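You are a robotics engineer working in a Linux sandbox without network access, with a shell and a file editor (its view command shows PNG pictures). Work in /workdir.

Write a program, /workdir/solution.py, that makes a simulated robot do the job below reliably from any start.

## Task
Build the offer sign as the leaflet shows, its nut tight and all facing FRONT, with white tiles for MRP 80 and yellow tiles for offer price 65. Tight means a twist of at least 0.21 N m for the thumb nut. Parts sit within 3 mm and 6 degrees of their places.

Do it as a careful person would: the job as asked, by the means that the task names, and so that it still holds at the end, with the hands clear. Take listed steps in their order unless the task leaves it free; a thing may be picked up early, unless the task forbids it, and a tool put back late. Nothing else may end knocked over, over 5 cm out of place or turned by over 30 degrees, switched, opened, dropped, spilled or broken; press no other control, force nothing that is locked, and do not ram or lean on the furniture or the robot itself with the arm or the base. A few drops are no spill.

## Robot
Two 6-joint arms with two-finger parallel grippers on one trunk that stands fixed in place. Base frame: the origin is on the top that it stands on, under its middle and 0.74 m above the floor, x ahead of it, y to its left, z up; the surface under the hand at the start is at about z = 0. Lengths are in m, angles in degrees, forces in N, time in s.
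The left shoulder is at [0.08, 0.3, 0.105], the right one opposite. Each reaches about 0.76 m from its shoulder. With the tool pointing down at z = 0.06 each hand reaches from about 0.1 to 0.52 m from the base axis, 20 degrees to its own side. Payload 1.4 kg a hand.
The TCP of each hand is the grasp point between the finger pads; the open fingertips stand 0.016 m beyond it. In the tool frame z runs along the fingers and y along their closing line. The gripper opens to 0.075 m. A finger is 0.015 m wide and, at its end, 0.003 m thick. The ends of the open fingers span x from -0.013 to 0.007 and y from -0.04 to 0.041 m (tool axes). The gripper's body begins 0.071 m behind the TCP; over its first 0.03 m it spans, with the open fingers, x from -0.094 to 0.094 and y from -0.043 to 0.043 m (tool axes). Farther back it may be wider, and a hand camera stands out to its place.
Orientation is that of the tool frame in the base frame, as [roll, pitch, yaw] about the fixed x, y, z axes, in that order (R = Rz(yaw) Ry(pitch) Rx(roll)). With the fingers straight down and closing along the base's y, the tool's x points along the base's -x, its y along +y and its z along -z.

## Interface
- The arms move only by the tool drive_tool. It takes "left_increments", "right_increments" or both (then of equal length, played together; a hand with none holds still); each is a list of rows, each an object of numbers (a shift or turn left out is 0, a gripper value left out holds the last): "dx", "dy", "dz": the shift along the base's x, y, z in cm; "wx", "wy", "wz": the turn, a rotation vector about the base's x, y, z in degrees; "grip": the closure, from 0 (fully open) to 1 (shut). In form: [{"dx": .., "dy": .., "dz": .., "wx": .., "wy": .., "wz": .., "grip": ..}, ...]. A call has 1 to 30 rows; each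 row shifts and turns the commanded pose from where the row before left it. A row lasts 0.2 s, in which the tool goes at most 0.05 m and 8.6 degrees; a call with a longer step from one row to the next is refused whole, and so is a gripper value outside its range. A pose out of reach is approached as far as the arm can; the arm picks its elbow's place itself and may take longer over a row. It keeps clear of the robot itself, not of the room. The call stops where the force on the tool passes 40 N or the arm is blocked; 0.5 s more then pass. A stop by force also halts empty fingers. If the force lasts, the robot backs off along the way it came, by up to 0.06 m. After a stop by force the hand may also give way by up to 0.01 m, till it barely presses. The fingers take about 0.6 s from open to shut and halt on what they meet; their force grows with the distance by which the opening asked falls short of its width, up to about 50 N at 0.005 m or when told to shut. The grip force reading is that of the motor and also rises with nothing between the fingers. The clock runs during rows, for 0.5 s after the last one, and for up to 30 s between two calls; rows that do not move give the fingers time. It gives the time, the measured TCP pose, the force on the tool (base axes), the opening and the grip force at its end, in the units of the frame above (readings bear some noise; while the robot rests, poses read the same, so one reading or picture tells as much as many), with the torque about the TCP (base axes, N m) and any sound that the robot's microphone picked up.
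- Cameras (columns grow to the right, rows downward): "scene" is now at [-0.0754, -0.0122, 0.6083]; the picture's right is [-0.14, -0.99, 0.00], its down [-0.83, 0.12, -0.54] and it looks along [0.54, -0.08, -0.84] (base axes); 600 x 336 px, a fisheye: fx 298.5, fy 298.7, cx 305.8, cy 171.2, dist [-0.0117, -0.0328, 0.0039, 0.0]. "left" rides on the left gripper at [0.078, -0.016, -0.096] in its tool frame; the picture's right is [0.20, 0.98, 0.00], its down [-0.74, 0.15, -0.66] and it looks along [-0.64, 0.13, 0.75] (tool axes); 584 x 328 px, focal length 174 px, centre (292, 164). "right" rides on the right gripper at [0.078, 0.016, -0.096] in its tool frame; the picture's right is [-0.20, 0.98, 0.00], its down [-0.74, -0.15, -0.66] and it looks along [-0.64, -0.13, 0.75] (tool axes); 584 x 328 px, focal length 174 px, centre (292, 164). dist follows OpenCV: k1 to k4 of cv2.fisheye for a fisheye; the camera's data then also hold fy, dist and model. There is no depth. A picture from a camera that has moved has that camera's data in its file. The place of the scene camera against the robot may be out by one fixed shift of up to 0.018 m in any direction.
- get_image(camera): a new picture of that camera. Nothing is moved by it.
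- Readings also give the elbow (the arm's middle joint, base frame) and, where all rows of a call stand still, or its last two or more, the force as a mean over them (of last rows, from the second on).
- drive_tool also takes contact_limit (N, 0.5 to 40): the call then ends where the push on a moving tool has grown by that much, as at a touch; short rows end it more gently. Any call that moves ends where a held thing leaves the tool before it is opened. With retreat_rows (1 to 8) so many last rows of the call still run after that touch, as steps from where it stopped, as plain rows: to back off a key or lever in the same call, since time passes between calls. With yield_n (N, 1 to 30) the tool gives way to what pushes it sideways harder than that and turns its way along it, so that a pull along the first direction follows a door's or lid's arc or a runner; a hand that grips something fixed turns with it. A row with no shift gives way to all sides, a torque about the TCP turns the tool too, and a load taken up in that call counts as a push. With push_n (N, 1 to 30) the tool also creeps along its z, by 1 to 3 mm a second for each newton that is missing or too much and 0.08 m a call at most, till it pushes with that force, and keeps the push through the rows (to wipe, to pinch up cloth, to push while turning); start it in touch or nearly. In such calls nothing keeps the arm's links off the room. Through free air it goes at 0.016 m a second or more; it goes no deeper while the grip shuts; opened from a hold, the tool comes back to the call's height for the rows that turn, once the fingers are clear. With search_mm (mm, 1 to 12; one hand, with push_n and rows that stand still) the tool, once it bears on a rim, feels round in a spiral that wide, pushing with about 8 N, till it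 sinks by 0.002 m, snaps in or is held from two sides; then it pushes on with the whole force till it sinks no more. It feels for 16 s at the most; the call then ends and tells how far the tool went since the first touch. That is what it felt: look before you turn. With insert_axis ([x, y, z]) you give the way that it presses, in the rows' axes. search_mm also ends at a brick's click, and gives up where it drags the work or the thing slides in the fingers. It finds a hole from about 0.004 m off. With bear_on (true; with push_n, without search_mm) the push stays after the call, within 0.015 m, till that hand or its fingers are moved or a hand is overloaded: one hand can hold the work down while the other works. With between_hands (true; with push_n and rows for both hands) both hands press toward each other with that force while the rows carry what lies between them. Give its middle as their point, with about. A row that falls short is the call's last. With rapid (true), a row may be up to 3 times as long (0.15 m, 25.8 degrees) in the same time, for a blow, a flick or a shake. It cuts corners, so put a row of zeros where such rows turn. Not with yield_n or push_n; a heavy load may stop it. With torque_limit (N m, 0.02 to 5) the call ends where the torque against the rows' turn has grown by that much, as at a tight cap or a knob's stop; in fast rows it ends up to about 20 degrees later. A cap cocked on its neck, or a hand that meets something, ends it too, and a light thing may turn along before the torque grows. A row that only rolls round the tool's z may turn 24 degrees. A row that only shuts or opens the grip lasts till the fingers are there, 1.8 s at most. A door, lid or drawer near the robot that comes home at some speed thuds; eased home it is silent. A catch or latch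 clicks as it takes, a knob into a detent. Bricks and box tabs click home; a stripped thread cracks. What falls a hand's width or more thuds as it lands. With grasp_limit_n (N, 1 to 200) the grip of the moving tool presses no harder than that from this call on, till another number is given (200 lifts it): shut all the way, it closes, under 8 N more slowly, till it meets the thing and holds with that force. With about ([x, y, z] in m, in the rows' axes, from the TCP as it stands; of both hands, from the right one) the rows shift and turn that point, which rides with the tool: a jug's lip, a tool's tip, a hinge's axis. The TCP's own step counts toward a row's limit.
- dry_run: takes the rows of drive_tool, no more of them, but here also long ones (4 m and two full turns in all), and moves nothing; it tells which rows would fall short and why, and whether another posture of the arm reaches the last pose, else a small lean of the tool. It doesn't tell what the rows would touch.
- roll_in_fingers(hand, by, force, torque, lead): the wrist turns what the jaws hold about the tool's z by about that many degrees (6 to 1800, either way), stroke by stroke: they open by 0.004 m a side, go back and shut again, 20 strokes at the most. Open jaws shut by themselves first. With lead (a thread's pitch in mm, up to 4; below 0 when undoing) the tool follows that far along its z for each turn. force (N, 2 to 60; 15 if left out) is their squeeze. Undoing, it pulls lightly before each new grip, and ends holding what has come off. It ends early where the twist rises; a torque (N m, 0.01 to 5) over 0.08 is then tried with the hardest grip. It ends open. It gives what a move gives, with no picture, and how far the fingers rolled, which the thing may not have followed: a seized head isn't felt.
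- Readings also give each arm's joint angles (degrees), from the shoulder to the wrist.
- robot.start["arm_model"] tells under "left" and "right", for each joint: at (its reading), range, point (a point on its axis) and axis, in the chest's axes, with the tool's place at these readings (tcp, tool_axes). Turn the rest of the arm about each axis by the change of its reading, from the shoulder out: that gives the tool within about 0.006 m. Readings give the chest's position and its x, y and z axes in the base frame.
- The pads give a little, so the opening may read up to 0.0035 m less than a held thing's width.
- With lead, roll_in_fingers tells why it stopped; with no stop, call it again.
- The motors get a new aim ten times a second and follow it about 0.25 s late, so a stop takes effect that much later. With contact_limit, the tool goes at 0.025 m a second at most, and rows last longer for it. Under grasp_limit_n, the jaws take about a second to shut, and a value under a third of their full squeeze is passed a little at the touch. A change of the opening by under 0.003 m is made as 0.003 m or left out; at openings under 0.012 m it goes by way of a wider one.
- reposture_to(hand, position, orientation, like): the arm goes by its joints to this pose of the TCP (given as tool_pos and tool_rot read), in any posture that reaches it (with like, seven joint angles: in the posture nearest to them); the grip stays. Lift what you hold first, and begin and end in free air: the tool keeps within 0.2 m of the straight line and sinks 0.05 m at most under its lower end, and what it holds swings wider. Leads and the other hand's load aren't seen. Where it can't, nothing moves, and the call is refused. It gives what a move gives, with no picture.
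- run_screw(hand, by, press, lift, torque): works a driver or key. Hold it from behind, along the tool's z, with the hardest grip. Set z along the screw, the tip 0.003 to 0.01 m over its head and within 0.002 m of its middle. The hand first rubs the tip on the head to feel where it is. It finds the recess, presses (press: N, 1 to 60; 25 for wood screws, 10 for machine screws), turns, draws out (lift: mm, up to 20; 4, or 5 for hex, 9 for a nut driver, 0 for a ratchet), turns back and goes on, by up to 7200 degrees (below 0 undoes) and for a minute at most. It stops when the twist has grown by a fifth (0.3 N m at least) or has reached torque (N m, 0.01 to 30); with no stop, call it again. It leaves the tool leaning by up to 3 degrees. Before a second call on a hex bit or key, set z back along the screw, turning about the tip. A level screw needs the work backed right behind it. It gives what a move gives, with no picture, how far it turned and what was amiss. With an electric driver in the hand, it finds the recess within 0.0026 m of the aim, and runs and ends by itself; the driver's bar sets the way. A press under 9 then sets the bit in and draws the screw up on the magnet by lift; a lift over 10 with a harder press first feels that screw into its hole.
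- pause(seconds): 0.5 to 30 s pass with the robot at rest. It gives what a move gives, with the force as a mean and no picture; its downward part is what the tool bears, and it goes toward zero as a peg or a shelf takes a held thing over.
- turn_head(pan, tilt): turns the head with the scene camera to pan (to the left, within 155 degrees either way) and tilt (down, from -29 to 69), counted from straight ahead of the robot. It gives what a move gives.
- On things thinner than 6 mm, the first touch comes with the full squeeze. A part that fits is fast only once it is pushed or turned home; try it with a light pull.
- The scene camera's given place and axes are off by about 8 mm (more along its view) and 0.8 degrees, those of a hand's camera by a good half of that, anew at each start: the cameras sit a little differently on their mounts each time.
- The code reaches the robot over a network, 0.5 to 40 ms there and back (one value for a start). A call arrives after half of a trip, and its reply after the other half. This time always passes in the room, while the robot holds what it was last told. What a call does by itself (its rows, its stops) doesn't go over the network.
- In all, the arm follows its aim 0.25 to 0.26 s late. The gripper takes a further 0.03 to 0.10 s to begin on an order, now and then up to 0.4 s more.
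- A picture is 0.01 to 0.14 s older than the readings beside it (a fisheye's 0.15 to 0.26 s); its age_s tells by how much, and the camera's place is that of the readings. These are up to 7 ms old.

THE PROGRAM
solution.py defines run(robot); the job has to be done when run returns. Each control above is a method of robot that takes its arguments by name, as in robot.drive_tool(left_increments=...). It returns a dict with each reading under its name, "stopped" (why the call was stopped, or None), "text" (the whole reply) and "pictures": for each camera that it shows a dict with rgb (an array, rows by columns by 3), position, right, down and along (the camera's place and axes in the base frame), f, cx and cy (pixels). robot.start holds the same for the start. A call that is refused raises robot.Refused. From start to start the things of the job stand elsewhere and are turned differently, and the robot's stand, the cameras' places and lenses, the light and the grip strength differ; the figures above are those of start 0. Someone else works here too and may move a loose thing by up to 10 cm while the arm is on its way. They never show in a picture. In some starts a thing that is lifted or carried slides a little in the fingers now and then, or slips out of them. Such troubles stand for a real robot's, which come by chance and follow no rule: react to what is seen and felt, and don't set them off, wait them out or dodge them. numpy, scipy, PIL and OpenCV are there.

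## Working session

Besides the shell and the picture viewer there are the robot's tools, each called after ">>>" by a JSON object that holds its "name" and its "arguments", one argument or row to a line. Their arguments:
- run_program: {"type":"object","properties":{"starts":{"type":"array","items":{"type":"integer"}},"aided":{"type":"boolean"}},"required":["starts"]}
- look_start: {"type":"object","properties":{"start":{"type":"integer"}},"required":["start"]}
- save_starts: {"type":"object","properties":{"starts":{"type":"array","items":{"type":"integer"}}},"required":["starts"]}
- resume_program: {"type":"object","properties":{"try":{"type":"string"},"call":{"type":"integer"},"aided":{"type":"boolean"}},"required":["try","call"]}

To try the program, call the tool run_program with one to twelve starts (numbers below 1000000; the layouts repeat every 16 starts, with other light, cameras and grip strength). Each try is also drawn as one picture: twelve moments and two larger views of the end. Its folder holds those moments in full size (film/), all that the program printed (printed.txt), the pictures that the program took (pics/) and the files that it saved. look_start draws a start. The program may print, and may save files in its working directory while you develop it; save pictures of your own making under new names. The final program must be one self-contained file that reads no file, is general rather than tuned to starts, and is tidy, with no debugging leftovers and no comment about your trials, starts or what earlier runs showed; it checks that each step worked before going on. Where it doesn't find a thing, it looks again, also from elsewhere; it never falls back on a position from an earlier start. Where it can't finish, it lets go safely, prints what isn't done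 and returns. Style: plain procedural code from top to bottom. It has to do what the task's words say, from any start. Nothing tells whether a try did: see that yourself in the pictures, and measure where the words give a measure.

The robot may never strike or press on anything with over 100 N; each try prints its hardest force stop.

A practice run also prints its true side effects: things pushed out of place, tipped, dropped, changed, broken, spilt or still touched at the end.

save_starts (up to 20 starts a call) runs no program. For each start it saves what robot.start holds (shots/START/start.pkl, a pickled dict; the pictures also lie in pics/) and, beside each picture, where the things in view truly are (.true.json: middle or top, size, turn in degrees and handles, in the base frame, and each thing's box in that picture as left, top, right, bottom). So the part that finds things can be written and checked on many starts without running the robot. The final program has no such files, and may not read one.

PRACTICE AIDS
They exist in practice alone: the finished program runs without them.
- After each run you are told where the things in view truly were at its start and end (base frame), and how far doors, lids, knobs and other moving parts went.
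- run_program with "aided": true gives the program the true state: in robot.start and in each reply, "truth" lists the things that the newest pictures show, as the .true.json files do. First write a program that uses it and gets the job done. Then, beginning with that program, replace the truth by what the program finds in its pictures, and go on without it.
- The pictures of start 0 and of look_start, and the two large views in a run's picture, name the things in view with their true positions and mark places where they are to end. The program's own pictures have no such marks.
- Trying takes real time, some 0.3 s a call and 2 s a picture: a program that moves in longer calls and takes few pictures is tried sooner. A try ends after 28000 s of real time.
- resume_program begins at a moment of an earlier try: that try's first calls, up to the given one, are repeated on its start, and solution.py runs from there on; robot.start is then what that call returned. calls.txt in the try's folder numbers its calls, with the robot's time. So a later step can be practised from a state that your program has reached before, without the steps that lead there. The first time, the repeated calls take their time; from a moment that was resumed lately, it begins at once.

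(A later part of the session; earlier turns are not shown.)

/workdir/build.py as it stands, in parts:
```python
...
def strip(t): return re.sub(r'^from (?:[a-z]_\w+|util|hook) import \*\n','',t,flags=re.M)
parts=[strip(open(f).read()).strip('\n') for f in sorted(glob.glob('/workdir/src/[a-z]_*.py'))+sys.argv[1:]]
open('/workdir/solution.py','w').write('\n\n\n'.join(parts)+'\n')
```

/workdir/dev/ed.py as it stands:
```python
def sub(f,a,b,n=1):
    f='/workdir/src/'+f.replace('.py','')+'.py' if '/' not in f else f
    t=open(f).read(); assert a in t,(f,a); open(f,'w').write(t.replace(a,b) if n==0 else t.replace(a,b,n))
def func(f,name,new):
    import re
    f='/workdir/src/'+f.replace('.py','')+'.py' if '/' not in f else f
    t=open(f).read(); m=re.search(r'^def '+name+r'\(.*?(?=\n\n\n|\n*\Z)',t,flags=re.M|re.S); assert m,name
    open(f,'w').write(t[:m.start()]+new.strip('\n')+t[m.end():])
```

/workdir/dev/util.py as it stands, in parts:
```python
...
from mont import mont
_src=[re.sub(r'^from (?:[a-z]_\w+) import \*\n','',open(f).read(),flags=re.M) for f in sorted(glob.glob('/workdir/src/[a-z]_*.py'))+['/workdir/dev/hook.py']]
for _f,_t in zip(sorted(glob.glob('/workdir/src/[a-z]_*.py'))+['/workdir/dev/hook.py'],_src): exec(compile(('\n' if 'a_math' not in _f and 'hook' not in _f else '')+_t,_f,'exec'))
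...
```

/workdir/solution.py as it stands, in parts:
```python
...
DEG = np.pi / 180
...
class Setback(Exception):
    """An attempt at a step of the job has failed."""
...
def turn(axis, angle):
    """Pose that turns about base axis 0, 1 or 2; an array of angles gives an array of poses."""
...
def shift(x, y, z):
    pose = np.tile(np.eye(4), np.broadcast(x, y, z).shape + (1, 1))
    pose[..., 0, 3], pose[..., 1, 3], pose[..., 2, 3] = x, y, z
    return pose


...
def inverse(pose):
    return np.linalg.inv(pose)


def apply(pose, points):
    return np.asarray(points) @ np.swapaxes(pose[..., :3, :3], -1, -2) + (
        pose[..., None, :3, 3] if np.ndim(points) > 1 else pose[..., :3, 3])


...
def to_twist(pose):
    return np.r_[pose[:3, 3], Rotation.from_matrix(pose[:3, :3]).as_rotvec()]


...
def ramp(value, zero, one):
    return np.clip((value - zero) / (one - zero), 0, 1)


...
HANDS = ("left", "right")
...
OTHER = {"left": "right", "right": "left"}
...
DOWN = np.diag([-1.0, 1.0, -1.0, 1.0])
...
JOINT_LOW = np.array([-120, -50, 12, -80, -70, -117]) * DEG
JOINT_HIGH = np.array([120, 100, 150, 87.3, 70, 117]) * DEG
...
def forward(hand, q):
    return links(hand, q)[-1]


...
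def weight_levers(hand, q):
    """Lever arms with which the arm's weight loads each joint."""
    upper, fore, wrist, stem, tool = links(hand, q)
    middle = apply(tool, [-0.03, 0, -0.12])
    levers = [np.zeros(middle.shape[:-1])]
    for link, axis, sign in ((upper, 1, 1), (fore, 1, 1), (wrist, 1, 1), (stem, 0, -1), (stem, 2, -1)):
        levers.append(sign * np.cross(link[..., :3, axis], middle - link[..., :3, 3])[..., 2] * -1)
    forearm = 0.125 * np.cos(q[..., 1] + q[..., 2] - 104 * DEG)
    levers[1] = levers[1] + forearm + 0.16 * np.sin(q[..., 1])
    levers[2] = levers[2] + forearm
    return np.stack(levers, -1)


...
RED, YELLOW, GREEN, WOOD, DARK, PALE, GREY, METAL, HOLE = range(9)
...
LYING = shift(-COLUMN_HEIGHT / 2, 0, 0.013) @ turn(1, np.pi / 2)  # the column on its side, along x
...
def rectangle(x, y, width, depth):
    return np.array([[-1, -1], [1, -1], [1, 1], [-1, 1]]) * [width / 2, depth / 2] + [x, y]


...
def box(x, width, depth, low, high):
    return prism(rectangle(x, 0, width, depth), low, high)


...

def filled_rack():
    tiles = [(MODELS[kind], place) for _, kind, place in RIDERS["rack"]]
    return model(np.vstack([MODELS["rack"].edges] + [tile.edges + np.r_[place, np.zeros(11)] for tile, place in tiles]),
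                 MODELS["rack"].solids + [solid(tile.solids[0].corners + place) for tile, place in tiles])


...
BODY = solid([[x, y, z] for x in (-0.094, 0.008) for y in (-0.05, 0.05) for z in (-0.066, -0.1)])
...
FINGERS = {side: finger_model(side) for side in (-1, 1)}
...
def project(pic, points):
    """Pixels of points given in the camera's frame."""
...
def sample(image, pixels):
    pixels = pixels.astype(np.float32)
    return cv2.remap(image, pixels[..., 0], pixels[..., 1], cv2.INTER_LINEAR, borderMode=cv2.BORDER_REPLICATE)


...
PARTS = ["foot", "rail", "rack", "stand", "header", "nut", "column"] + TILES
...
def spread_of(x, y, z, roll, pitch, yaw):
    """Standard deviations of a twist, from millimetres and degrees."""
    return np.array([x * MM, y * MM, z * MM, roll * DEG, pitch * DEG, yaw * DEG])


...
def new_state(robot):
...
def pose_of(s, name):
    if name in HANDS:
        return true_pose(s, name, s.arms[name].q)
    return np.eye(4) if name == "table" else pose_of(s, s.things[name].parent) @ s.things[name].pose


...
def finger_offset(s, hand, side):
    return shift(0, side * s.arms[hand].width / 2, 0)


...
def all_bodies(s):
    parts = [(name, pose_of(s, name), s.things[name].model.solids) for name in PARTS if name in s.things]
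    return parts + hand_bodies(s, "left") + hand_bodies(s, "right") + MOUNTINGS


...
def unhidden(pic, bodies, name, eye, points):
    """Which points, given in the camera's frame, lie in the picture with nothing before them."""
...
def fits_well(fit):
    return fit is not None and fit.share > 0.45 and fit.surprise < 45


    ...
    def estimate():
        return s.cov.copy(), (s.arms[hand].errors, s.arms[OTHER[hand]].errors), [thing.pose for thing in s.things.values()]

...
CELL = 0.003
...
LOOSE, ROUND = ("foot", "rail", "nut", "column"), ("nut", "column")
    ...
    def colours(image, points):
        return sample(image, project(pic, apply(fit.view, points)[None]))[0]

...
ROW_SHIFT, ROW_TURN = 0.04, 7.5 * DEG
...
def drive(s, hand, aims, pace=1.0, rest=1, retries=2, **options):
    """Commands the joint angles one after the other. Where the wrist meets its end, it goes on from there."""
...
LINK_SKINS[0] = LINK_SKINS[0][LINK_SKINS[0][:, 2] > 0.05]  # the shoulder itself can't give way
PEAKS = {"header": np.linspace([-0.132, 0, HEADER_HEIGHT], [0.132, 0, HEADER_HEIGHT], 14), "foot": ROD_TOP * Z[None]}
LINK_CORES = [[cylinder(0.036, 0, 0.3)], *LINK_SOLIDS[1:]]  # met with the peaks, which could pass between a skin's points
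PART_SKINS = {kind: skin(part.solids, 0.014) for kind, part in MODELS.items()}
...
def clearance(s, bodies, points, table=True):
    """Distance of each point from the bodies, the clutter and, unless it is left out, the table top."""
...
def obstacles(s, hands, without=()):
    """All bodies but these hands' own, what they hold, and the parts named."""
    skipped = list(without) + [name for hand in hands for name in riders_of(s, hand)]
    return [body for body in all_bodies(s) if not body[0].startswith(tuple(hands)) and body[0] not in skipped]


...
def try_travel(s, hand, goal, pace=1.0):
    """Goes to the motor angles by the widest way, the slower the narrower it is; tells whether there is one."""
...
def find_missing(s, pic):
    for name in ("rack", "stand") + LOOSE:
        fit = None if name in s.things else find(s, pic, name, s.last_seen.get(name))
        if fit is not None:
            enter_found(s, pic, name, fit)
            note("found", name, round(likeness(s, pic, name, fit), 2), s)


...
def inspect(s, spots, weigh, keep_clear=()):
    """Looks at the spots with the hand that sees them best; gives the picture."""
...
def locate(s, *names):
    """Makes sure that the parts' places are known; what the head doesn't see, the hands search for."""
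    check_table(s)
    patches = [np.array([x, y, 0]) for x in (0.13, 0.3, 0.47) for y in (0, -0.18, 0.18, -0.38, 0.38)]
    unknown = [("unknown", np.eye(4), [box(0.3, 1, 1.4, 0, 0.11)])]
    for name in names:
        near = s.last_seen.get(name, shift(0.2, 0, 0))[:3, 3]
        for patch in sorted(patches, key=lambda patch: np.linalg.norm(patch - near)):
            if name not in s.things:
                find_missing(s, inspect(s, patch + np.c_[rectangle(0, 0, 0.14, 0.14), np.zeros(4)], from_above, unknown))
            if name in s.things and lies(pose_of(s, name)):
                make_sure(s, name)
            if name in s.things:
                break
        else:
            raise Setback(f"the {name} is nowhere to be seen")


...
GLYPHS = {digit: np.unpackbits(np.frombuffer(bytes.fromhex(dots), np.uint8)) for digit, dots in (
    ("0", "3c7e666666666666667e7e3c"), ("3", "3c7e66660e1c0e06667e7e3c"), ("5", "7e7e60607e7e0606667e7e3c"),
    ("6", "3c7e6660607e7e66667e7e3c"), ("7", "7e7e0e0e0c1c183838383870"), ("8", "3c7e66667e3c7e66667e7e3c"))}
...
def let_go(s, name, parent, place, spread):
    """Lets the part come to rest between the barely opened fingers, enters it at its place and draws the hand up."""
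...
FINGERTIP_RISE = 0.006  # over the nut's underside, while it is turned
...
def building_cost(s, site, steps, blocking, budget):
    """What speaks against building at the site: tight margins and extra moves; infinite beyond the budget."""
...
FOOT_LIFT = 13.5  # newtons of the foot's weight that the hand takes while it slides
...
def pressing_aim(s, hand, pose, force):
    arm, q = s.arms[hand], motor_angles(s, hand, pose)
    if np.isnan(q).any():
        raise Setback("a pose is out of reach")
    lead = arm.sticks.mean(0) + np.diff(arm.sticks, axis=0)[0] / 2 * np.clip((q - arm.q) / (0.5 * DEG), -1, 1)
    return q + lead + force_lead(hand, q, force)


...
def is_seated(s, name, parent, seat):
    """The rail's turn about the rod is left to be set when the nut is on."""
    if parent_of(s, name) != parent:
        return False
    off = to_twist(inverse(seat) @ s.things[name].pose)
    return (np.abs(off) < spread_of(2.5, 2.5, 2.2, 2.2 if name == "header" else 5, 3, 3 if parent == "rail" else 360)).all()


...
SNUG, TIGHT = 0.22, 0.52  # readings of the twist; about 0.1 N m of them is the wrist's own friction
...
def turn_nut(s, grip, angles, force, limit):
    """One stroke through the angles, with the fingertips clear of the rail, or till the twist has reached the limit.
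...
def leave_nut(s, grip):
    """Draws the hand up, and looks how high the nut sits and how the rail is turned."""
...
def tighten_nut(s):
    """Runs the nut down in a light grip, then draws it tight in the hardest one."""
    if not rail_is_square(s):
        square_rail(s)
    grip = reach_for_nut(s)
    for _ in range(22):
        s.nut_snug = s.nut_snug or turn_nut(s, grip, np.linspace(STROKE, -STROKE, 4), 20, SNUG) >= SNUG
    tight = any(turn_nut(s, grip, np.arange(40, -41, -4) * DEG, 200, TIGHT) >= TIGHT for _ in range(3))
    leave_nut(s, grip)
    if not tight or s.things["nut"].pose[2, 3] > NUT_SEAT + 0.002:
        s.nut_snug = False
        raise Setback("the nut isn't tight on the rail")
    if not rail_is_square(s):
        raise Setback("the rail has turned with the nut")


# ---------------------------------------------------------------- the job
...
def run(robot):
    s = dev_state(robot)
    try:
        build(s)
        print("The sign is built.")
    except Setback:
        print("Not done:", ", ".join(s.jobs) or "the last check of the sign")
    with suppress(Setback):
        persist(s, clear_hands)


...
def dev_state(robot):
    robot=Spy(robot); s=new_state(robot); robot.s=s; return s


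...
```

```bash
cd /workdir && cat src/f_filter.py src/g_fit.py
```

```text
from e_pic import *
# ---------------------------------------------------------------- the estimate
# Each thing has a pose on a parent (the table, a hand or another thing) and six states: a twist in its own frame.

PARTS = ["foot", "rail", "rack", "stand", "header", "nut", "column"] + TILES
CAMERAS = ["scene camera", "left camera", "right camera"]
STATES = 2 * len(ARM_SPREAD) + 6 * len(PARTS + CAMERAS)


def spread_of(x, y, z, roll, pitch, yaw):
    """Standard deviations of a twist, from millimetres and degrees."""
    return np.array([x * MM, y * MM, z * MM, roll * DEG, pitch * DEG, yaw * DEG])


def read_pose(reading, hand):
    pose = shift(*reading[hand + "_tool_pos"])
    pose[:3, :3] = Rotation.from_euler("xyz", reading[hand + "_tool_rot"], degrees=True).as_matrix()
    return pose


def given_eye(picture):
    pose = shift(*picture["position"])
    pose[:3, :3] = Rotation.from_matrix(np.c_[picture["right"], picture["down"], picture["along"]]).as_matrix()
    return pose


def new_state(robot):
    s = SimpleNamespace(robot=robot, reading=robot.start, arms={}, things={}, cov=np.zeros((STATES, STATES)),
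                        random=np.random.default_rng(0), table={}, heights=0, clutter=None, seen=False,
                        last_seen={}, lookalikes=[], site=None, rail_checked=False, nut_snug=False, jobs=list(JOBS))
    for k, hand in enumerate(HANDS):
        pose, at = read_pose(robot.start, hand), slice(k * len(ARM_SPREAD), (k + 1) * len(ARM_SPREAD))
        q = backward(hand, pose)
        s.arms[hand] = SimpleNamespace(at=at, errors=ARM_MEAN.copy(), q=q, aim=q, slack=np.zeros(6),
                                       sticks=np.array([-STICTION, STICTION]),
                                       width=robot.start[hand + "_width"])
        s.cov[at, at] = np.diag(ARM_SPREAD ** 2)
        mount = inverse(pose) @ given_eye(robot.start["pictures"][hand])
        enter(s, hand + " camera", hand, mount, spread_of(5, 5, 5, 0.45, 0.45, 0.45))
    return s


def enter(s, name, parent, pose, spread, kind=None):
    """Puts a thing into the estimate and forgets what was known of it."""
    first = 2 * len(ARM_SPREAD) + 6 * (PARTS + CAMERAS).index(name)
    at = slice(first, first + 6)
    s.things[name] = SimpleNamespace(at=at, parent=parent, pose=pose, model=MODELS.get(kind or name), kind=kind or name)
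    s.cov[at], s.cov[:, at] = 0, 0
    s.cov[at, at] = np.diag(spread ** 2)


def loosen(s, name, spread, frame=np.eye(4)):
    """Allows for a small unseen move of a thing, in a frame that is given in its own."""
    root = adjoint(frame) * spread
    s.cov[s.things[name].at, s.things[name].at] += root @ root.T


def turn_round(s, name):
    """Takes the other side of a part for its front."""
    thing, signs = s.things[name], np.array([-1, -1, 1, -1, -1, 1])
    thing.pose = thing.pose @ turn(2, np.pi)
    s.cov[thing.at] *= signs[:, None]
    s.cov[:, thing.at] *= signs


def forget(s, name):
    s.last_seen[name] = pose_of(s, name)
    del s.things[name]


def parent_of(s, name):
    return s.things[name].parent if name in s.things else None


def held_by(s, hand):
    return next((name for name in PARTS if parent_of(s, name) == hand), None)


def riders_of(s, parent):
    """The parts that move with a hand or a part."""
    direct = [name for name in PARTS if parent_of(s, name) == parent]
    return direct + [name for rider in direct for name in riders_of(s, rider)]


def pose_of(s, name):
    if name in HANDS:
        return true_pose(s, name, s.arms[name].q)
    return np.eye(4) if name == "table" else pose_of(s, s.things[name].parent) @ s.things[name].pose


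def slope_of(s, name):
    """Twist of a hand or thing, in its own frame, for a change of each state."""
    slope = np.zeros((6, STATES))
    if name in HANDS:
        arm = s.arms[name]
        q = arm.q + joint_errors(name, arm, arm.q)
        twists = joint_twists(name, q)
        slope[:, arm.at] = np.hstack([adjoint(inverse(forward(name, q)) @ BASE[name]), twists,
                                      twists * weight_levers(name, arm.q), -twists * arm.slack, twists])
    elif name != "table":
        thing = s.things[name]
        slope = adjoint(inverse(thing.pose)) @ slope_of(s, thing.parent)
        slope[:, thing.at] += np.eye(6)
    return slope


def relative(s, name, seen_from):
    """Pose of one thing in another's frame, and its slope."""
    pose = inverse(pose_of(s, seen_from)) @ pose_of(s, name)
    return pose, slope_of(s, name) - adjoint(inverse(pose)) @ slope_of(s, seen_from)


def hand_over(s, name, parent):
    """Lets a thing ride on another parent from now on, where it is."""
    thing = s.things[name]
    pose, slope = relative(s, name, parent)
    change = np.eye(STATES)
    change[thing.at] = slope
    s.cov = change @ s.cov @ change.T
    thing.pose, thing.parent = pose, parent


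def nudge(s, change):
    for arm in s.arms.values():
        arm.errors = arm.errors + change[arm.at]
    for thing in s.things.values():
        thing.pose = thing.pose @ from_twist(change[thing.at])


def observe(s, name, seen_from, pose, weight, offset=np.eye(4)):
    """Takes in that a frame on the thing has this pose in another's frame, with the given information matrix."""
    values, vectors = np.linalg.eigh((weight + weight.T) / 2)
    root, total = (vectors * np.sqrt(np.maximum(values, 0))).T, np.zeros(STATES)
    for _ in range(2):
        now, slope = relative(s, name, seen_from)
        slope = root @ adjoint(inverse(offset)) @ slope
        gain = s.cov @ slope.T @ np.linalg.inv(slope @ s.cov @ slope.T + np.eye(6))
        change = gain @ (root @ to_twist(inverse(now @ offset) @ pose) + slope @ total) - total
        nudge(s, change)
        total += change
    s.cov -= gain @ slope @ s.cov
    s.cov = (s.cov + s.cov.T) / 2


def allow_for_move(s, hand, size):
    """After a move the joints' play is another one, and their offsets are known a little less well."""
    arm = s.arms[hand]
    play, offsets = (np.arange(STATES)[arm.at][which] for which in (PLAY, OFFSET))
    arm.errors[PLAY] = 0
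    s.cov[play], s.cov[:, play] = 0, 0
    s.cov[play, play] = (0.07 * DEG) ** 2
    s.cov[offsets, offsets] += (0.1 * DEG) ** 2 * size


def finger_offset(s, hand, side):
    return shift(0, side * s.arms[hand].width / 2, 0)


def hand_bodies(s, hand):
    """Name, pose and solids of each piece of an arm."""
    arm, tool = s.arms[hand], pose_of(s, hand)
    poses = base_error(hand, arm.errors) @ np.array(links(hand, arm.q + joint_errors(hand, arm, arm.q)))
    bodies = [(hand + " link", pose, solids) for pose, solids in zip(poses, LINK_SOLIDS)]
    bodies += [(f"{hand} finger {side}", tool @ finger_offset(s, hand, side), FINGERS[side].solids) for side in FINGERS]
    return bodies + [(hand + " body", tool, [BODY]), (hand + " camera", tool, CAMERA_SOLIDS[hand])]


def all_bodies(s):
    parts = [(name, pose_of(s, name), s.things[name].model.solids) for name in PARTS if name in s.things]
    return parts + hand_bodies(s, "left") + hand_bodies(s, "right") + MOUNTINGS
from f_filter import *
# ---------------------------------------------------------------- fitting the parts to a picture

PIXEL_NOISE = 0.9
FIT_SLACK = spread_of(0.12, 0.12, 0.12, 0.06, 0.06, 0.06)  # what a close picture can't tell, however many edges it has


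def prepare(s, camera, picture):
    """A picture with its lens data and material maps."""
    rgb = picture["rgb"].astype(np.float32)
    pic = SimpleNamespace(camera=camera + " camera", rgb=rgb, size=np.array(rgb.shape[1::-1]), slopes={},
                          focal=np.array([picture["f"], picture.get("fy", picture["f"])]),
                          centre=np.array([picture["cx"], picture["cy"]]) - 0.5,
                          dist=np.r_[picture["dist"][::-1], 1] if picture.get("model") == "fisheye" else None)
    colour = table_colour(pic, pose_of(s, pic.camera))
    if colour is not None:
        s.table[camera] = colour
    pic.table = s.table.get(camera, np.full(3, np.percentile(rgb, 70))).astype(np.float32)
    pic.maps = material_maps(cv2.GaussianBlur(rgb, (0, 0), 0.6) / pic.table)
    return pic


def unhidden(pic, bodies, name, eye, points):
    """Which points, given in the camera's frame, lie in the picture with nothing before them."""
    keep = in_frame(pic, points)
    for other, pose, solids in bodies:
        if other != pic.camera and keep.any():
            local = inverse(pose) @ eye
            grow = -0.4 * MM if other == name else 0.8 * MM
            keep[keep] = ~hides(solids, local[:3, 3], apply(local, points[keep]), grow)
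    return keep


def visible_rows(pic, bodies, name, part, eye, view):
    """The edges of a part that show when it has the pose `view` in the camera's frame."""
    rows = facing_edges(part, inverse(view)[:3, 3])
    bodies = [body for body in bodies if body[0] != name] + [(name, eye @ view, part.solids)]
    rows = rows[unhidden(pic, bodies, name, eye, apply(view, rows[:, :3]))]
    sight = rows[:, :3] - inverse(view)[:3, 3]
    return rows[np.linalg.norm(np.cross(sight, rows[:, 3:6]), axis=1) > 0.3 * np.linalg.norm(sight, axis=1)]


def edge_image(pic, rows, view):
    """Pixels and normals of the edge samples, and how the pixels move with a twist of the part."""
    pixel = project(pic, apply(view, rows[:, :3]))
    moves = np.stack([project(pic, apply(view, rows[:, :3] + 1e-6 * axis)) - pixel for axis in np.eye(3)], -1) / 1e-6
    tangent = np.einsum("nij,nj->ni", moves, rows[:, 3:6])
    normal = tangent[:, ::-1] * [-1, 1] / np.linalg.norm(tangent, axis=1, keepdims=True)
    motion = np.concatenate([moves, np.cross(rows[:, None, :3], moves)], -1)
    left, right = rows[:, 6].astype(int), rows[:, 7].astype(int)
    return SimpleNamespace(pixel=pixel, normal=normal, motion=motion, slope=np.einsum("ni,nij->nj", normal, motion),
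                           facing=rows[:, 8], left=left, right=right,
                           border=(left < METAL) & (left != right) & (right != HOLE))


def material_slopes(pic, blur):
    if blur not in pic.slopes:
        maps = cv2.GaussianBlur(pic.maps[..., :METAL], (0, 0), blur)
        pic.slopes[blur] = np.stack(np.gradient(maps, axis=(1, 0)), -1) * blur * 2.5
    return pic.slopes[blur]


def rough_twist(pic, edges, cov):
    """Random search, within the covariance, for the twist that lays the outline on its material's border."""
    values, vectors = np.linalg.eigh(cov)
    root, use = vectors * np.sqrt(np.maximum(values, 0)), edges.border
    motion, random = edges.motion[use] @ root, np.random.default_rng(0)
    best, scale, reach = np.zeros(6), 1.0, np.sqrt((motion ** 2).sum() / use.sum())
    while reach * scale > 1:
        tries = best + scale * np.vstack([np.zeros(6), random.normal(size=(1500, 6))])
        pixels = np.rint(edges.pixel[use] + np.einsum("nij,kj->kni", motion, tries)).astype(int)
        columns, rows = np.moveaxis(np.clip(pixels, 0, pic.size - 1), -1, 0)
        slopes = material_slopes(pic, int(np.clip(0.6 * reach * scale + 0.5, 1, 4)))[rows, columns, edges.left[use]]
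        score = -np.minimum((slopes * edges.normal[use]).sum(-1), 0.2).mean(1)
        best, scale = tries[np.argmax(score - 0.008 * (tries ** 2).sum(1))], 0.4 * scale
    return root @ best


def distinctness(edges):
    """How much each edge sample counts: less where they crowd, little beside a band too thin or too glancing to show its colour."""
    gaps = edges.pixel[:, None] - edges.pixel
    distance, across = np.linalg.norm(gaps, axis=2), np.abs(np.einsum("nmi,ni->nm", gaps, edges.normal))
    thin = (np.abs(edges.normal @ edges.normal.T) > 0.97) & (across > 0.4) & (across < 2.5) & (distance < 6)
    return np.where(thin.any(1) | (edges.facing < 0.25), 0.2, 1) / np.maximum((distance < 2).sum(1) / 2, 1)


def fit_part(pic, bodies, name, part, eye, view, cov):
    """Fits a part's edges, starting from its expected pose in the camera's frame; None if too little shows."""
    rows = visible_rows(pic, bodies, name, part, eye, view)
    edges = edge_image(pic, rows, view)
    coloured = edges.border.sum() >= 10
    if not coloured and (edges.left == METAL).sum() < 20:
        return None
    slack = np.diag(FIT_SLACK ** 2) * max(1, np.linalg.norm(view[:3, 3]) / 0.15) ** 3
    prior = np.linalg.inv(cov + slack)
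    twist, widest = rough_twist(pic, edges, cov) if coloured else np.zeros(6), 3.0
    for step in range(6):
        fitted = view @ from_twist(twist)
        if step in (0, 3):
            rows = visible_rows(pic, bodies, name, part, eye, fitted)
            if len(rows) < 10:
                return None
        edges = edge_image(pic, rows, fitted)
        spread = np.clip(np.sqrt(np.einsum("ni,ij,nj->n", edges.slope, cov, edges.slope)), 0.9, max(widest, 0.9))
        offset, trust = find_edges(pic, edges, spread)
        change = np.zeros(6)
        for _ in range(3):
            weights = trust / (1 + ((offset - edges.slope @ change) / (0.6 * spread)) ** 2) ** 2 / PIXEL_NOISE ** 2
            weight = edges.slope.T @ (edges.slope * weights[:, None])
            pull = edges.slope.T @ (weights * offset)
            change = np.linalg.solve(weight + prior, pull - prior @ twist)
        twist, widest = twist + change, 0.7 * widest
    found = (trust > 0.2) & (np.abs(offset - edges.slope @ change) < 1)
    metal = edges.left == METAL
    telling = [edges.border] * int(coloured) + [metal] * int(not coloured or name == "column" and metal.sum() >= 20)
    counted = np.array(telling) * distinctness(edges)
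    measured = np.linalg.solve(weight + 1e-3 * prior, pull + 1e-3 * prior @ change)
    return SimpleNamespace(
        view=fitted @ from_twist(change), measured=fitted @ from_twist(measured), edges=edges, found=found,
        weight=weight @ np.linalg.inv(np.eye(6) + slack @ weight),
        share=(counted @ found / np.maximum(counted.sum(1), 5)).max(), surprise=twist @ prior @ twist,
        lengthwise=np.average(found, weights=edges.slope[:, 2 if name == "column" else 0] ** 2 + 1e-9))


def fits_well(fit):
    return fit is not None and fit.share > 0.45 and fit.surprise < 45


def fit_into_estimate(s, pic, name, label, part, offset=np.eye(4)):
    """Fits a part that rides on `name` and, if it fits, takes it into the estimate."""
    view, slope = relative(s, name, pic.camera)
    slope = adjoint(inverse(offset)) @ slope
    fit = fit_part(pic, all_bodies(s), label, part, pose_of(s, pic.camera), view @ offset, slope @ s.cov @ slope.T)
    if fit is not None and parent_of(s, name) in HANDS:
        if np.linalg.norm((fit.view - view)[:3, 3]) > 0.005:
            fit.share *= 0.68  # a long slide in the fingers takes clearer proof
        if name == "column":
            fit.share *= fit.lengthwise  # its sides fit however far it has slid
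    if fits_well(fit):
        weight = fit.weight
        if name in HANDS:
            weight = weight @ np.linalg.inv(np.eye(6) + np.diag(spread_of(0.4, 0.25, 0.6, 0.3, 0.3, 0.3) ** 2) @ weight)
        observe(s, name, pic.camera, fit.measured, weight, offset)
    return fit


def fit_fingers(s, pic, hand):
    """The open fingers in the hand's own picture tell how the camera sits on it."""
    for side, finger in FINGERS.items():
        fit_into_estimate(s, pic, hand, f"{hand} finger {side}", finger, finger_offset(s, hand, side))


def fit_picture(s, pic, names=PARTS):
    """Takes all parts that show into the estimate; gives the fit of each, None where it doesn't show."""
    fits = {}
    for again in (False, True):
        for name in names:
            if name in s.things and not (again and (fits[name] is None or fits_well(fits[name]))):
                fits[name] = fit_into_estimate(s, pic, name, name, s.things[name].model)
    return fits


def fit_together(s, pic, hand):
    """Fits the parts to a hand's picture so that most of them agree.

    A part that has been moved draws the camera after it if it is fitted first. So where several don't fit, other
    parts are tried first, and at last the arm's errors are sought anew.
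    """
    def take(cov, errors, poses):
        s.cov, s.arms[hand].errors, s.arms[OTHER[hand]].errors = cov.copy(), *errors
        for thing, pose in zip(s.things.values(), poses):
            thing.pose = pose

    def estimate():
        return s.cov.copy(), (s.arms[hand].errors, s.arms[OTHER[hand]].errors), [thing.pose for thing in s.things.values()]

    start, trials, at = estimate(), [], s.arms[hand].at
    for first, anew in ((0, 0), (1, 0), (2, 0), (0, 1), (2, 1)):
        take(*start)
        s.cov[at, at] += anew * np.diag(ARM_SPREAD ** 2)
        fits = fit_picture(s, pic, PARTS[first:] + PARTS[:first])
        weights = {name: 0.3 if name in TILES else 1 for name in fits if fits[name] is not None}
        amiss = sum(weights[name] for name in weights if fits[name].share < 0.3)
        trials.append((sum(weights[name] for name in weights if fits_well(fits[name])) - amiss - 2.5 * anew - 0.4 * first,
                       fits, estimate()))
        if amiss < 1.8:
            break
    _, fits, best = max(trials, key=lambda trial: trial[0])
    take(*best)
    return fits
```

```bash
cd /workdir && cat > final.py <<'E'
import glob, re, ast, collections, sys
parts = [re.sub(r'^from [a-z]_\w+ import \*\n', '', open(f).read(), flags=re.M).strip('\n') for f in sorted(glob.glob('/workdir/src/[a-z]_*.py'))]
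t = '\n\n\n'.join(parts) + '\n'
t = re.sub(r'^ +(?:note|checkpoint)\(.*\n', '', t, flags=re.M).replace('dev_state(', 'new_state(')
t = re.sub(r'\n{4,}', '\n\n\n', t)
open(sys.argv[1] if len(sys.argv) > 1 else '/workdir/solution.py', 'w').write(t)
tree = ast.parse(t)
loads = collections.Counter(n.id for n in ast.walk(tree) if isinstance(n, ast.Name) and isinstance(n.ctx, ast.Load))
for n in tree.body:
    names = [n.name] if isinstance(n, ast.FunctionDef) else [x.id for tg in getattr(n, 'targets', []) for x in ast.walk(tg) if isinstance(x, ast.Name)]
    for name in names:
        if not loads[name] and name != 'run': print('unused global', name)
for f in ast.walk(tree):
    if isinstance(f, ast.FunctionDef):
        used = {n.id for n in ast.walk(f) if isinstance(n, ast.Name) and isinstance(n.ctx, ast.Load)}
        made = {n.id for n in ast.walk(f) if isinstance(n, ast.Name) and isinstance(n.ctx, ast.Store)} | {a.arg for a in f.args.args}
        if made - used - {'_'}: print('unused in', f.name, made - used - {'_'})
print(len(t.splitlines()), 'lines;', sum(len(l) > 120 for l in t.splitlines()), 'over 120')
E
python final.py /tmp/fin.py; grep -n '.\{121,\}' src/*.py | grep -v ' note(' | cut -d/ -f2-
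```

```text
unused in candidates {'score'}
2542 lines; 35 over 120
b_arm.py:20:                 np.array([0, 0.8, 1, 3.8, 5, 1]) * DEG, np.array([0.14, 0.05, 0.03, 0.05, 0.08, 0.05]) * DEG, np.zeros(6)]
d_hand.py:15:MOUNTINGS = [("pole", np.eye(4), [cylinder(0.056, 0, 0.05)]), ("scene camera", np.eye(4), [box(-0.005, 0.07, 0.07, 0, 0.5)])]
e_pic.py:47:    bare = (np.abs(spots[..., :2] - [0.26, 0]) < [0.26, 0.42]).all(-1) & (bright > 80) & (colours.min(-1) > 0.68 * bright)
g_fit.py:80:    """How much each edge sample counts: less where they crowd, little beside a band too thin or too glancing to show its colour."""
g_fit.py:175:        return s.cov.copy(), (s.arms[hand].errors, s.arms[OTHER[hand]].errors), [thing.pose for thing in s.things.values()]
g_fit.py:184:        trials.append((sum(weights[name] for name in weights if fits_well(fits[name])) - amiss - 2.5 * anew - 0.4 * first,
h_find.py:51:    return {PALE: between(0.006, 0.012) - 0.3 * between(0.016, 0.023), DARK: 6 * between(0, 0.0035) - between(0.007, 0.012)}
h_find.py:137:    """How well a fit shows that the part is there. Small parts must have bare table round them, the column a dark bore."""
h_find.py:148:        back, ring = (apply(inverse(LYING), spokes * size + 0.02 * Z) for size in ([0.028, 0.004, 0], [0.052, 0.028, 0]))
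h_find.py:150:        return worth * (0.5 + 0.5 * fit.lengthwise) * ramp(np.percentile(inside, 30) - np.percentile(outside, 85), 0, 0.4)
h_find.py:171:    shows, renewed = (ndimage.grey_erosion(unhidden(pic, bodies, None, eye, points.reshape(-1, 3)).reshape(points.shape[:2]), 5)
i_move.py:25:        poses = forward(hand, np.linspace(a, b, int(8 * max(far, turned, np.abs(b - a).max() / 8 / ROW_TURN) / pace) + 2))
j_plan.py:30:LINK_CORES = [[cylinder(0.036, 0, 0.3)], *LINK_SOLIDS[1:]]  # met with the peaks, which could pass between a skin's points
j_plan.py:49:        near = np.flatnonzero((z < high[2]) & (z > low[2]) & (y < high[1]) & (y > low[1]) & (x < high[0]) & (x > low[0]))
j_plan.py:73:    room = np.minimum(room, clearance(s, [body for body in bodies if body[0] not in ("base", "unknown")], limbs).min(-1))
j_plan.py:119:    vias = start + mix * (goal - start) + size * s.random.normal([0, -25, -25, 0, 0, 0], [8, 8, 12, 14, 8, 15], (400, 6)) * DEG
j_plan.py:127:    """Motor angles that lead to the goal within the trip's berth, by way of up to two postures; None if there are none."""
j_plan.py:178:    """Worth and motor angles of postures in which the hand's camera sees the spots; `weigh` rates the lines of sight."""
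j_plan.py:193:    for pose, solids in [(np.eye(4), [BODY])] + [(finger_offset(s, hand, side), FINGERS[side].solids) for side in FINGERS]:
j_plan.py:211:    return next((hand for _, hand, goal in sorted(views, key=lambda view: -view[0])[:5] if try_travel(s, hand, goal)), None)
k_seek.py:30:    """Takes a picture into the estimate; gives it, with the fits of the parts and the names of those that have moved."""
k_seek.py:87:                find_missing(s, inspect(s, patch + np.c_[rectangle(0, 0, 0.14, 0.14), np.zeros(4)], from_above, unknown))
k_seek.py:150:    return sample(pic.rgb, project(pic, points[None]))[0], unhidden(pic, all_bodies(s), name, pose_of(s, pic.camera), points)
k_seek.py:163:                match, digit = max((-np.corrcoef(colours[shows, 1], glyph[shows])[0, 1], digit) for digit, glyph in GLYPHS.items())
l_hold.py:79:        q = np.array([[motor_angles(s, hand, raised(end.pose @ kind.holds, height)) for height in (0, end.draw)] for end in ends])
l_hold.py:205:    room = np.minimum(room, 2 * CELL * ndimage.map_coordinates(ndimage.distance_transform_edt(s.seen), cells).min(0) + 0.02)
m_site.py:28:    room = clearance(s, obstacles(s, HANDS, PARTS[:2] + list(ROUND)), apply(path, PART_SKINS["foot"][::2]), table=False).min(-1)
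m_site.py:48:    return shift(*nut[:3, 3] + (FINGERTIP_RISE + 0.016) * Z) @ turn(2, np.arctan2(outward[1], outward[0]) + angles) @ DOWN
m_site.py:88:    sites = bases @ turn(2, s.random.uniform(-1.9, 1.9, count)) @ shift(s.random.uniform(0.18, 0.3, count), 0, -bases[:, 2, 3])
m_site.py:99:            effort = (0.4 + 2 * np.linalg.norm((sites[k] - start)[:2, 3])) * (k > 0) + (0.4 + 0.5 * angle) * (angle > DEG)
m_site.py:103:        cost = effort + building_cost(s, sites[k], steps, blocking, best_cost - effort - 1) if effort + 1.3 < best_cost else np.inf
m_site.py:206:    drive(s, hand, [pressing_aim(s, hand, path[0] @ hold, share * FOOT_LIFT * Z) for share in (0.3, 0.6, 0.8, 1)], pace=0.25)
n_build.py:71:    """Sets the part just over the mouth, where a dip of the shoulder alone takes it in; tells whether it shows there."""
n_build.py:162:    let_go(s, name, parent, seat, spread_of(0.5, 0.5, 2, 2.5 if parent == "rail" else 1, 0.7, 1.5 * (name not in ROUND)))
n_build.py:173:    return (np.abs(off) < spread_of(2.5, 2.5, 2.2, 2.2 if name == "header" else 5, 3, 3 if parent == "rail" else 360)).all()
```

```bash
cd /workdir/dev && python - <<'E'
from ed import *
sub('b_arm','''DEG, np.array([0.14, 0.05, 0.03, 0.05, 0.08, 0.05]) * DEG, np.zeros(6)]''','''DEG, np.array([0.14, 0.05, 0.03, 0.05, 0.08, 0.05]) * DEG,
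                 np.zeros(6)]''')
sub('b_arm','''levers.append(sign * np.cross(link[..., :3, axis], middle - link[..., :3, 3])[..., 2] * -1)''','''levers.append(-sign * np.cross(link[..., :3, axis], middle - link[..., :3, 3])[..., 2])''')
sub('d_hand','''0.05)]), ("scene camera"''','''0.05)]),
             ("scene camera"''')
sub('e_pic','''    bare = (np.abs(spots[..., :2] - [0.26, 0]) < [0.26, 0.42]).all(-1) & (bright > 80) & (colours.min(-1) > 0.68 * bright)
''','''    bare = (np.abs(spots[..., :2] - [0.26, 0]) < [0.26, 0.42]).all(-1)
    bare &= (bright > 80) & (colours.min(-1) > 0.68 * bright)
''')
sub('g_fit','''How much each edge sample counts: less where they crowd, little beside a band too thin or too glancing to show its colour.''','''How much each edge sample counts: less where they crowd, little beside a band too thin to show its colour.''')
sub('g_fit','''        return s.cov.copy(), (s.arms[hand].errors, s.arms[OTHER[hand]].errors), [thing.pose for thing in s.things.values()]
''','''        errors = s.arms[hand].errors, s.arms[OTHER[hand]].errors
        return s.cov.copy(), errors, [thing.pose for thing in s.things.values()]
''')
sub('g_fit','''        trials.append((sum(weights[name] for name in weights if fits_well(fits[name])) - amiss - 2.5 * anew - 0.4 * first,
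                       fits, estimate()))
''','''        agreeing = sum(weights[name] for name in weights if fits_well(fits[name]))
        trials.append((agreeing - amiss - 2.5 * anew - 0.4 * first, fits, estimate()))
''')
sub('g_fit','trials','outcomes',0)
sub('g_fit','key=lambda trial: trial[0]','key=lambda outcome: outcome[0]')
sub('h_find','''0.023), DARK: 6 *''','''0.023),
            DARK: 6 *''')
sub('h_find','''How well a fit shows that the part is there. Small parts must have bare table round them, the column a dark bore.''','''How well a fit shows that the part is there. Small parts need bare table round them, the column a dark bore.''')
sub('h_find','''        back, ring = (apply(inverse(LYING), spokes * size + 0.02 * Z) for size in ([0.028, 0.004, 0], [0.052, 0.028, 0]))
''','''        back = apply(inverse(LYING), spokes * [0.028, 0.004, 0] + 0.02 * Z)
        ring = apply(inverse(LYING), spokes * [0.052, 0.028, 0] + 0.02 * Z)
''')
sub('h_find','''        return worth * (0.5 + 0.5 * fit.lengthwise) * ramp(np.percentile(inside, 30) - np.percentile(outside, 85), 0, 0.4)
''','''        contrast = np.percentile(inside, 30) - np.percentile(outside, 85)
        return worth * (0.5 + 0.5 * fit.lengthwise) * ramp(contrast, 0, 0.4)
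''')
sub('h_find','''    shows, renewed = (ndimage.grey_erosion(unhidden(pic, bodies, None, eye, points.reshape(-1, 3)).reshape(points.shape[:2]), 5)
                      for bodies in (all_bodies(s), tall))
''','''    masks = [unhidden(pic, bodies, None, eye, points.reshape(-1, 3)) for bodies in (all_bodies(s), tall)]
    shows, renewed = (ndimage.grey_erosion(mask.reshape(points.shape[:2]), 5) for mask in masks)
''')
sub('i_move','''        poses = forward(hand, np.linspace(a, b, int(8 * max(far, turned, np.abs(b - a).max() / 8 / ROW_TURN) / pace) + 2))
''','''        count = int(8 * max(far, turned, np.abs(b - a).max() / 8 / ROW_TURN) / pace) + 2
        poses = forward(hand, np.linspace(a, b, count))
''')
sub('j_plan','''PEAKS = {''','''# Peaks could pass between the points of a link's skin, so they are met with its core.
PEAKS = {''')
sub('j_plan','''  # met with the peaks, which could pass between a skin's points''','')
sub('j_plan','''        near = np.flatnonzero((z < high[2]) & (z > low[2]) & (y < high[1]) & (y > low[1]) & (x < high[0]) & (x > low[0]))
''','''        near = np.flatnonzero((z < high[2]) & (z > low[2]) & (y < high[1]) & (y > low[1])
                              & (x < high[0]) & (x > low[0]))
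''')
sub('j_plan','''    room = np.minimum(room, clearance(s, [body for body in bodies if body[0] not in ("base", "unknown")], limbs).min(-1))
''','''    others = [body for body in bodies if body[0] not in ("base", "unknown")]
    room = np.minimum(room, clearance(s, others, limbs).min(-1))
''')
sub('j_plan','''    vias = start + mix * (goal - start) + size * s.random.normal([0, -25, -25, 0, 0, 0], [8, 8, 12, 14, 8, 15], (400, 6)) * DEG
    vias = np.clip(vias, JOINT_LOW + 2 * DEG, JOINT_HIGH - 2 * DEG)
''','''    detours = size * s.random.normal([0, -25, -25, 0, 0, 0], [8, 8, 12, 14, 8, 15], (400, 6)) * DEG
    vias = np.clip(start + mix * (goal - start) + detours, JOINT_LOW + 2 * DEG, JOINT_HIGH - 2 * DEG)
''')
sub('j_plan','''Motor angles that lead to the goal within the trip's berth, by way of up to two postures; None if there are none.''','''Motor angles that lead to the goal within the trip's berth, by way of up to two postures, or None.''')
sub('j_plan','''Worth and motor angles of postures in which the hand's camera sees the spots; `weigh` rates the lines of sight.''','''Worth and motor angles of postures in which the hand's camera sees the spots; `weigh` rates lines of sight.''')
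sub('j_plan','''    for pose, solids in [(np.eye(4), [BODY])] + [(finger_offset(s, hand, side), FINGERS[side].solids) for side in FINGERS]:
''','''    fingers = [(finger_offset(s, hand, side), FINGERS[side].solids) for side in FINGERS]
    for pose, solids in [(np.eye(4), [BODY])] + fingers:
''')
sub('j_plan','''    return next((hand for _, hand, goal in sorted(views, key=lambda view: -view[0])[:5] if try_travel(s, hand, goal)), None)
''','''    views.sort(key=lambda view: -view[0])
    return next((hand for _, hand, goal in views[:5] if try_travel(s, hand, goal)), None)
''')
sub('k_seek','''Takes a picture into the estimate; gives it, with the fits of the parts and the names of those that have moved.''','''Takes a picture into the estimate; gives it, with the parts' fits and the names of those that have moved.''')
sub('k_seek','''                find_missing(s, inspect(s, patch + np.c_[rectangle(0, 0, 0.14, 0.14), np.zeros(4)], from_above, unknown))
''','''                find_missing(s, inspect(s, patch + corners, from_above, unknown))
''')
sub('k_seek','''    unknown = [("unknown", np.eye(4), [box(0.3, 1, 1.4, 0, 0.11)])]
''','''    corners = np.c_[rectangle(0, 0, 0.14, 0.14), np.zeros(4)]
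    unknown = [("unknown", np.eye(4), [box(0.3, 1, 1.4, 0, 0.11)])]
''')
sub('k_seek','''    return sample(pic.rgb, project(pic, points[None]))[0], unhidden(pic, all_bodies(s), name, pose_of(s, pic.camera), points)
''','''    shows = unhidden(pic, all_bodies(s), name, pose_of(s, pic.camera), points)
    return sample(pic.rgb, project(pic, points[None]))[0], shows
''')
sub('k_seek','''[0, 1], digit) for digit, glyph in GLYPHS.items())''','''[0, 1], digit)
                                   for digit, glyph in GLYPHS.items())''')
sub('l_hold','''for height in (0, end.draw)] for end in ends])''','''for height in (0, end.draw)]
                      for end in ends])''')
sub('l_hold','''    room = np.minimum(room, 2 * CELL * ndimage.map_coordinates(ndimage.distance_transform_edt(s.seen), cells).min(0) + 0.02)
''','''    to_unseen = 2 * CELL * ndimage.map_coordinates(ndimage.distance_transform_edt(s.seen), cells).min(0)
    room = np.minimum(room, to_unseen + 0.02)
''')
sub('m_site','''    room = clearance(s, obstacles(s, HANDS, PARTS[:2] + list(ROUND)), apply(path, PART_SKINS["foot"][::2]), table=False).min(-1)
''','''    room = clearance(s, obstacles(s, HANDS, LOOSE), apply(path, PART_SKINS["foot"][::2]), table=False).min(-1)
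''')
sub('m_site','''    return shift(*nut[:3, 3] + (FINGERTIP_RISE + 0.016) * Z) @ turn(2, np.arctan2(outward[1], outward[0]) + angles) @ DOWN
''','''    place = shift(*nut[:3, 3] + (FINGERTIP_RISE + 0.016) * Z)
    return place @ turn(2, np.arctan2(outward[1], outward[0]) + angles) @ DOWN
''')
sub('m_site','''    sites = bases @ turn(2, s.random.uniform(-1.9, 1.9, count)) @ shift(s.random.uniform(0.18, 0.3, count), 0, -bases[:, 2, 3])
''','''    azimuths, radii = s.random.uniform(-1.9, 1.9, count), s.random.uniform(0.18, 0.3, count)
    sites = bases @ turn(2, azimuths) @ shift(radii, 0, -bases[:, 2, 3])
''')
sub('m_site','''            effort = (0.4 + 2 * np.linalg.norm((sites[k] - start)[:2, 3])) * (k > 0) + (0.4 + 0.5 * angle) * (angle > DEG)
''','''            effort = (0.4 + 2 * np.linalg.norm((sites[k] - start)[:2, 3])) * (k > 0)
            effort += (0.4 + 0.5 * angle) * (angle > DEG)
''')
sub('m_site','''        cost = effort + building_cost(s, sites[k], steps, blocking, best_cost - effort - 1) if effort + 1.3 < best_cost else np.inf
''','''        if effort + 1.3 >= best_cost:
            break
        cost = effort + building_cost(s, sites[k], steps, blocking, best_cost - effort - 1)
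''')
sub('m_site','''    drive(s, hand, [pressing_aim(s, hand, path[0] @ hold, share * FOOT_LIFT * Z) for share in (0.3, 0.6, 0.8, 1)], pace=0.25)
''','''    lifts = [pressing_aim(s, hand, path[0] @ hold, share * FOOT_LIFT * Z) for share in (0.3, 0.6, 0.8, 1)]
    drive(s, hand, lifts, pace=0.25)
''')
sub('n_build','''Sets the part just over the mouth, where a dip of the shoulder alone takes it in; tells whether it shows there.''','''Sets the part just over the mouth, where a dip of the shoulder takes it in; tells whether it shows there.''')
sub('n_build','''    let_go(s, name, parent, seat, spread_of(0.5, 0.5, 2, 2.5 if parent == "rail" else 1, 0.7, 1.5 * (name not in ROUND)))
''','''    play = spread_of(0.5, 0.5, 2, 2.5 if parent == "rail" else 1, 0.7, 1.5 * (name not in ROUND))
    let_go(s, name, parent, seat, play)
''')
sub('n_build','''    off = to_twist(inverse(seat) @ s.things[name].pose)
    return (np.abs(off) < spread_of(2.5, 2.5, 2.2, 2.2 if name == "header" else 5, 3, 3 if parent == "rail" else 360)).all()
''','''    allowed = spread_of(2.5, 2.5, 2.2, 2.2 if name == "header" else 5, 3, 3 if parent == "rail" else 360)
    return (np.abs(to_twist(inverse(seat) @ s.things[name].pose)) < allowed).all()
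''')
sub('n_build','''    tight = any(turn_nut(s, grip, np.arange(40, -41, -4) * DEG, 200, TIGHT) >= TIGHT for _ in range(3))
    leave_nut(s, grip)
    if not tight or s.things''','''    for _ in range(3):
        twist = turn_nut(s, grip, np.arange(40, -41, -4) * DEG, 200, TIGHT)
        if twist >= TIGHT:
            break
    leave_nut(s, grip)
    if twist < TIGHT or s.things''')
sub('n_build','''        raise Setback("the rail has turned with the nut")
''','''        raise Setback("the rail has turned with the nut")
    print(f"The nut is tight: the wrist reads {twist:.2f} N m.")
''')
sub('c_parts','}\n\n\n\ndef filled_rack','}\n\n\ndef filled_rack')
E
cd .. && python final.py && python -c "
import time; t=time.time(); import solution; print(time.time()-t)" && grep -n "note\|checkpoint\|dev_\|truth\|open(" solution.py; grep -n "#" solution.py | cut -c1-170 | head -70
```

```text
unused in candidates {'score'}
2571 lines; 0 over 120
0.7630956172943115
25:# ---------------------------------------------------------------- poses
85:# ---------------------------------------------------------------- arms
86:# Joints of both arms: azimuth, shoulder, elbow, wrist pitch, wrist lean, roll.
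99:# An arm's errors: base twist, joint offsets, flex under its weight, backlash, play left by the last move.
187:# ---------------------------------------------------------------- parts
188:# Each part stands on z = 0 of its own frame and faces -y. A row of edges holds a point, its
189:# tangent, the normals of the faces to its left and right, and their materials.
198:THREAD_START = 0.127  # where the nut comes to rest on the rod before it is turned
199:LYING = shift(-COLUMN_HEIGHT / 2, 0, 0.013) @ turn(1, np.pi / 2)  # the column on its side, along x
203:# What stands in each holder: name, kind and place.
345:# ---------------------------------------------------------------- the robot's own shape
348:# A finger is a tapering plate; its corners are given in the tool's frame with its pad on y = 0.
386:# ---------------------------------------------------------------- pictures
388:EDGE_BIAS = 0.2  # pixels by which blur moves an edge toward its darker side
501:    shadow = ramp(light[:, 9:-1] / light[:, 1:-9], 1.9, 2.7) * (edges.left[:, None] == DARK)  # dark, yet much lighter
518:# ---------------------------------------------------------------- the estimate
519:# Each thing has a pose on a parent (the table, a hand or another thing) and six states: a twist in its own frame.
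689:# ---------------------------------------------------------------- fitting the parts to a picture
692:FIT_SLACK = spread_of(0.12, 0.12, 0.12, 0.06, 0.06, 0.06)  # what a close picture can't tell, however many edges it has
823:            fit.share *= 0.68  # a long slide in the fingers takes clearer proof
825:            fit.share *= fit.lengthwise  # its sides fit however far it has slid
881:# ---------------------------------------------------------------- finding things on the table
982:        x, y, yaw = s.random.normal(0, [0.005, 0.002, 3 * DEG], (20, 3)).T  # its sheen has edges of its own
1063:# ---------------------------------------------------------------- driving the arms
1064:# The joints stick till the command leads them by STICTION, so each command is given that lead.
1206:# ---------------------------------------------------------------- room to move
1208:AMPLE = 0.04  # a clearance beyond this counts for nothing more
1209:ARM_BERTH = 0.025  # extra room that one arm leaves the other
1232:LINK_SKINS[0] = LINK_SKINS[0][LINK_SKINS[0][:, 2] > 0.05]  # the shoulder itself can't give way
1233:# Peaks could pass between the points of a link's skin, so they are met with its core.
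1423:# ---------------------------------------------------------------- keeping track of the table
1425:OVERVIEWS = np.array([[-50, -10, 97, 83, 0, 0], [-20, -8, 93, 82, 15, 35]]) * DEG  # postures of the left arm
1554:# ---------------------------------------------------------------- reading the print
1556:# The tiles' digits as 12 rows of 8 dots, a byte a row.
1609:# ---------------------------------------------------------------- taking hold of parts
1610:# A hold is the tool's pose in the part's frame. The pads lie on upright faces, and the tool may lean along them.
1611:# Holds in one row of a table differ only by a spin that leaves a round part as it is.
1852:# ---------------------------------------------------------------- where to build
1853:# The arms reach over the rod only in a narrow ring, and only with the rail pointing roughly their way.
1855:STROKE = 75 * DEG  # the nut is turned from this far to one side to as far to the other
1856:FINGERTIP_RISE = 0.006  # over the nut's underside, while it is turned
1966:# ---------------------------------------------------------------- moving the foot
1967:# It is too heavy to carry. It is slid by its rod, and turned by a push near one end of a long edge.
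1969:FOOT_LIFT = 13.5  # newtons of the foot's weight that the hand takes while it slides
1970:STIFFNESS = np.array([80, 80, 80, 10, 10, 10])  # of the joints, N m a radian
1971:PUSH_X, PIVOT_X, EDGE_Y = 0.053, 0.07, 0.0546  # pushed at PUSH_X, the foot turns about a point on the other side
2162:# ---------------------------------------------------------------- fitting a part into its seat
2167:SLIDES = ((0.3, 0.3), (2, 3), (6, 10), (15, 25))  # of a part in the fingers: millimetres and degrees
2370:# ---------------------------------------------------------------- the nut
2373:SNUG, TIGHT = 0.22, 0.52  # readings of the twist; about 0.1 N m of them is the wrist's own friction
2374:SQUARE = 1.2 * DEG  # the most by which the rail may be turned against the foot
2492:# ---------------------------------------------------------------- the job
```

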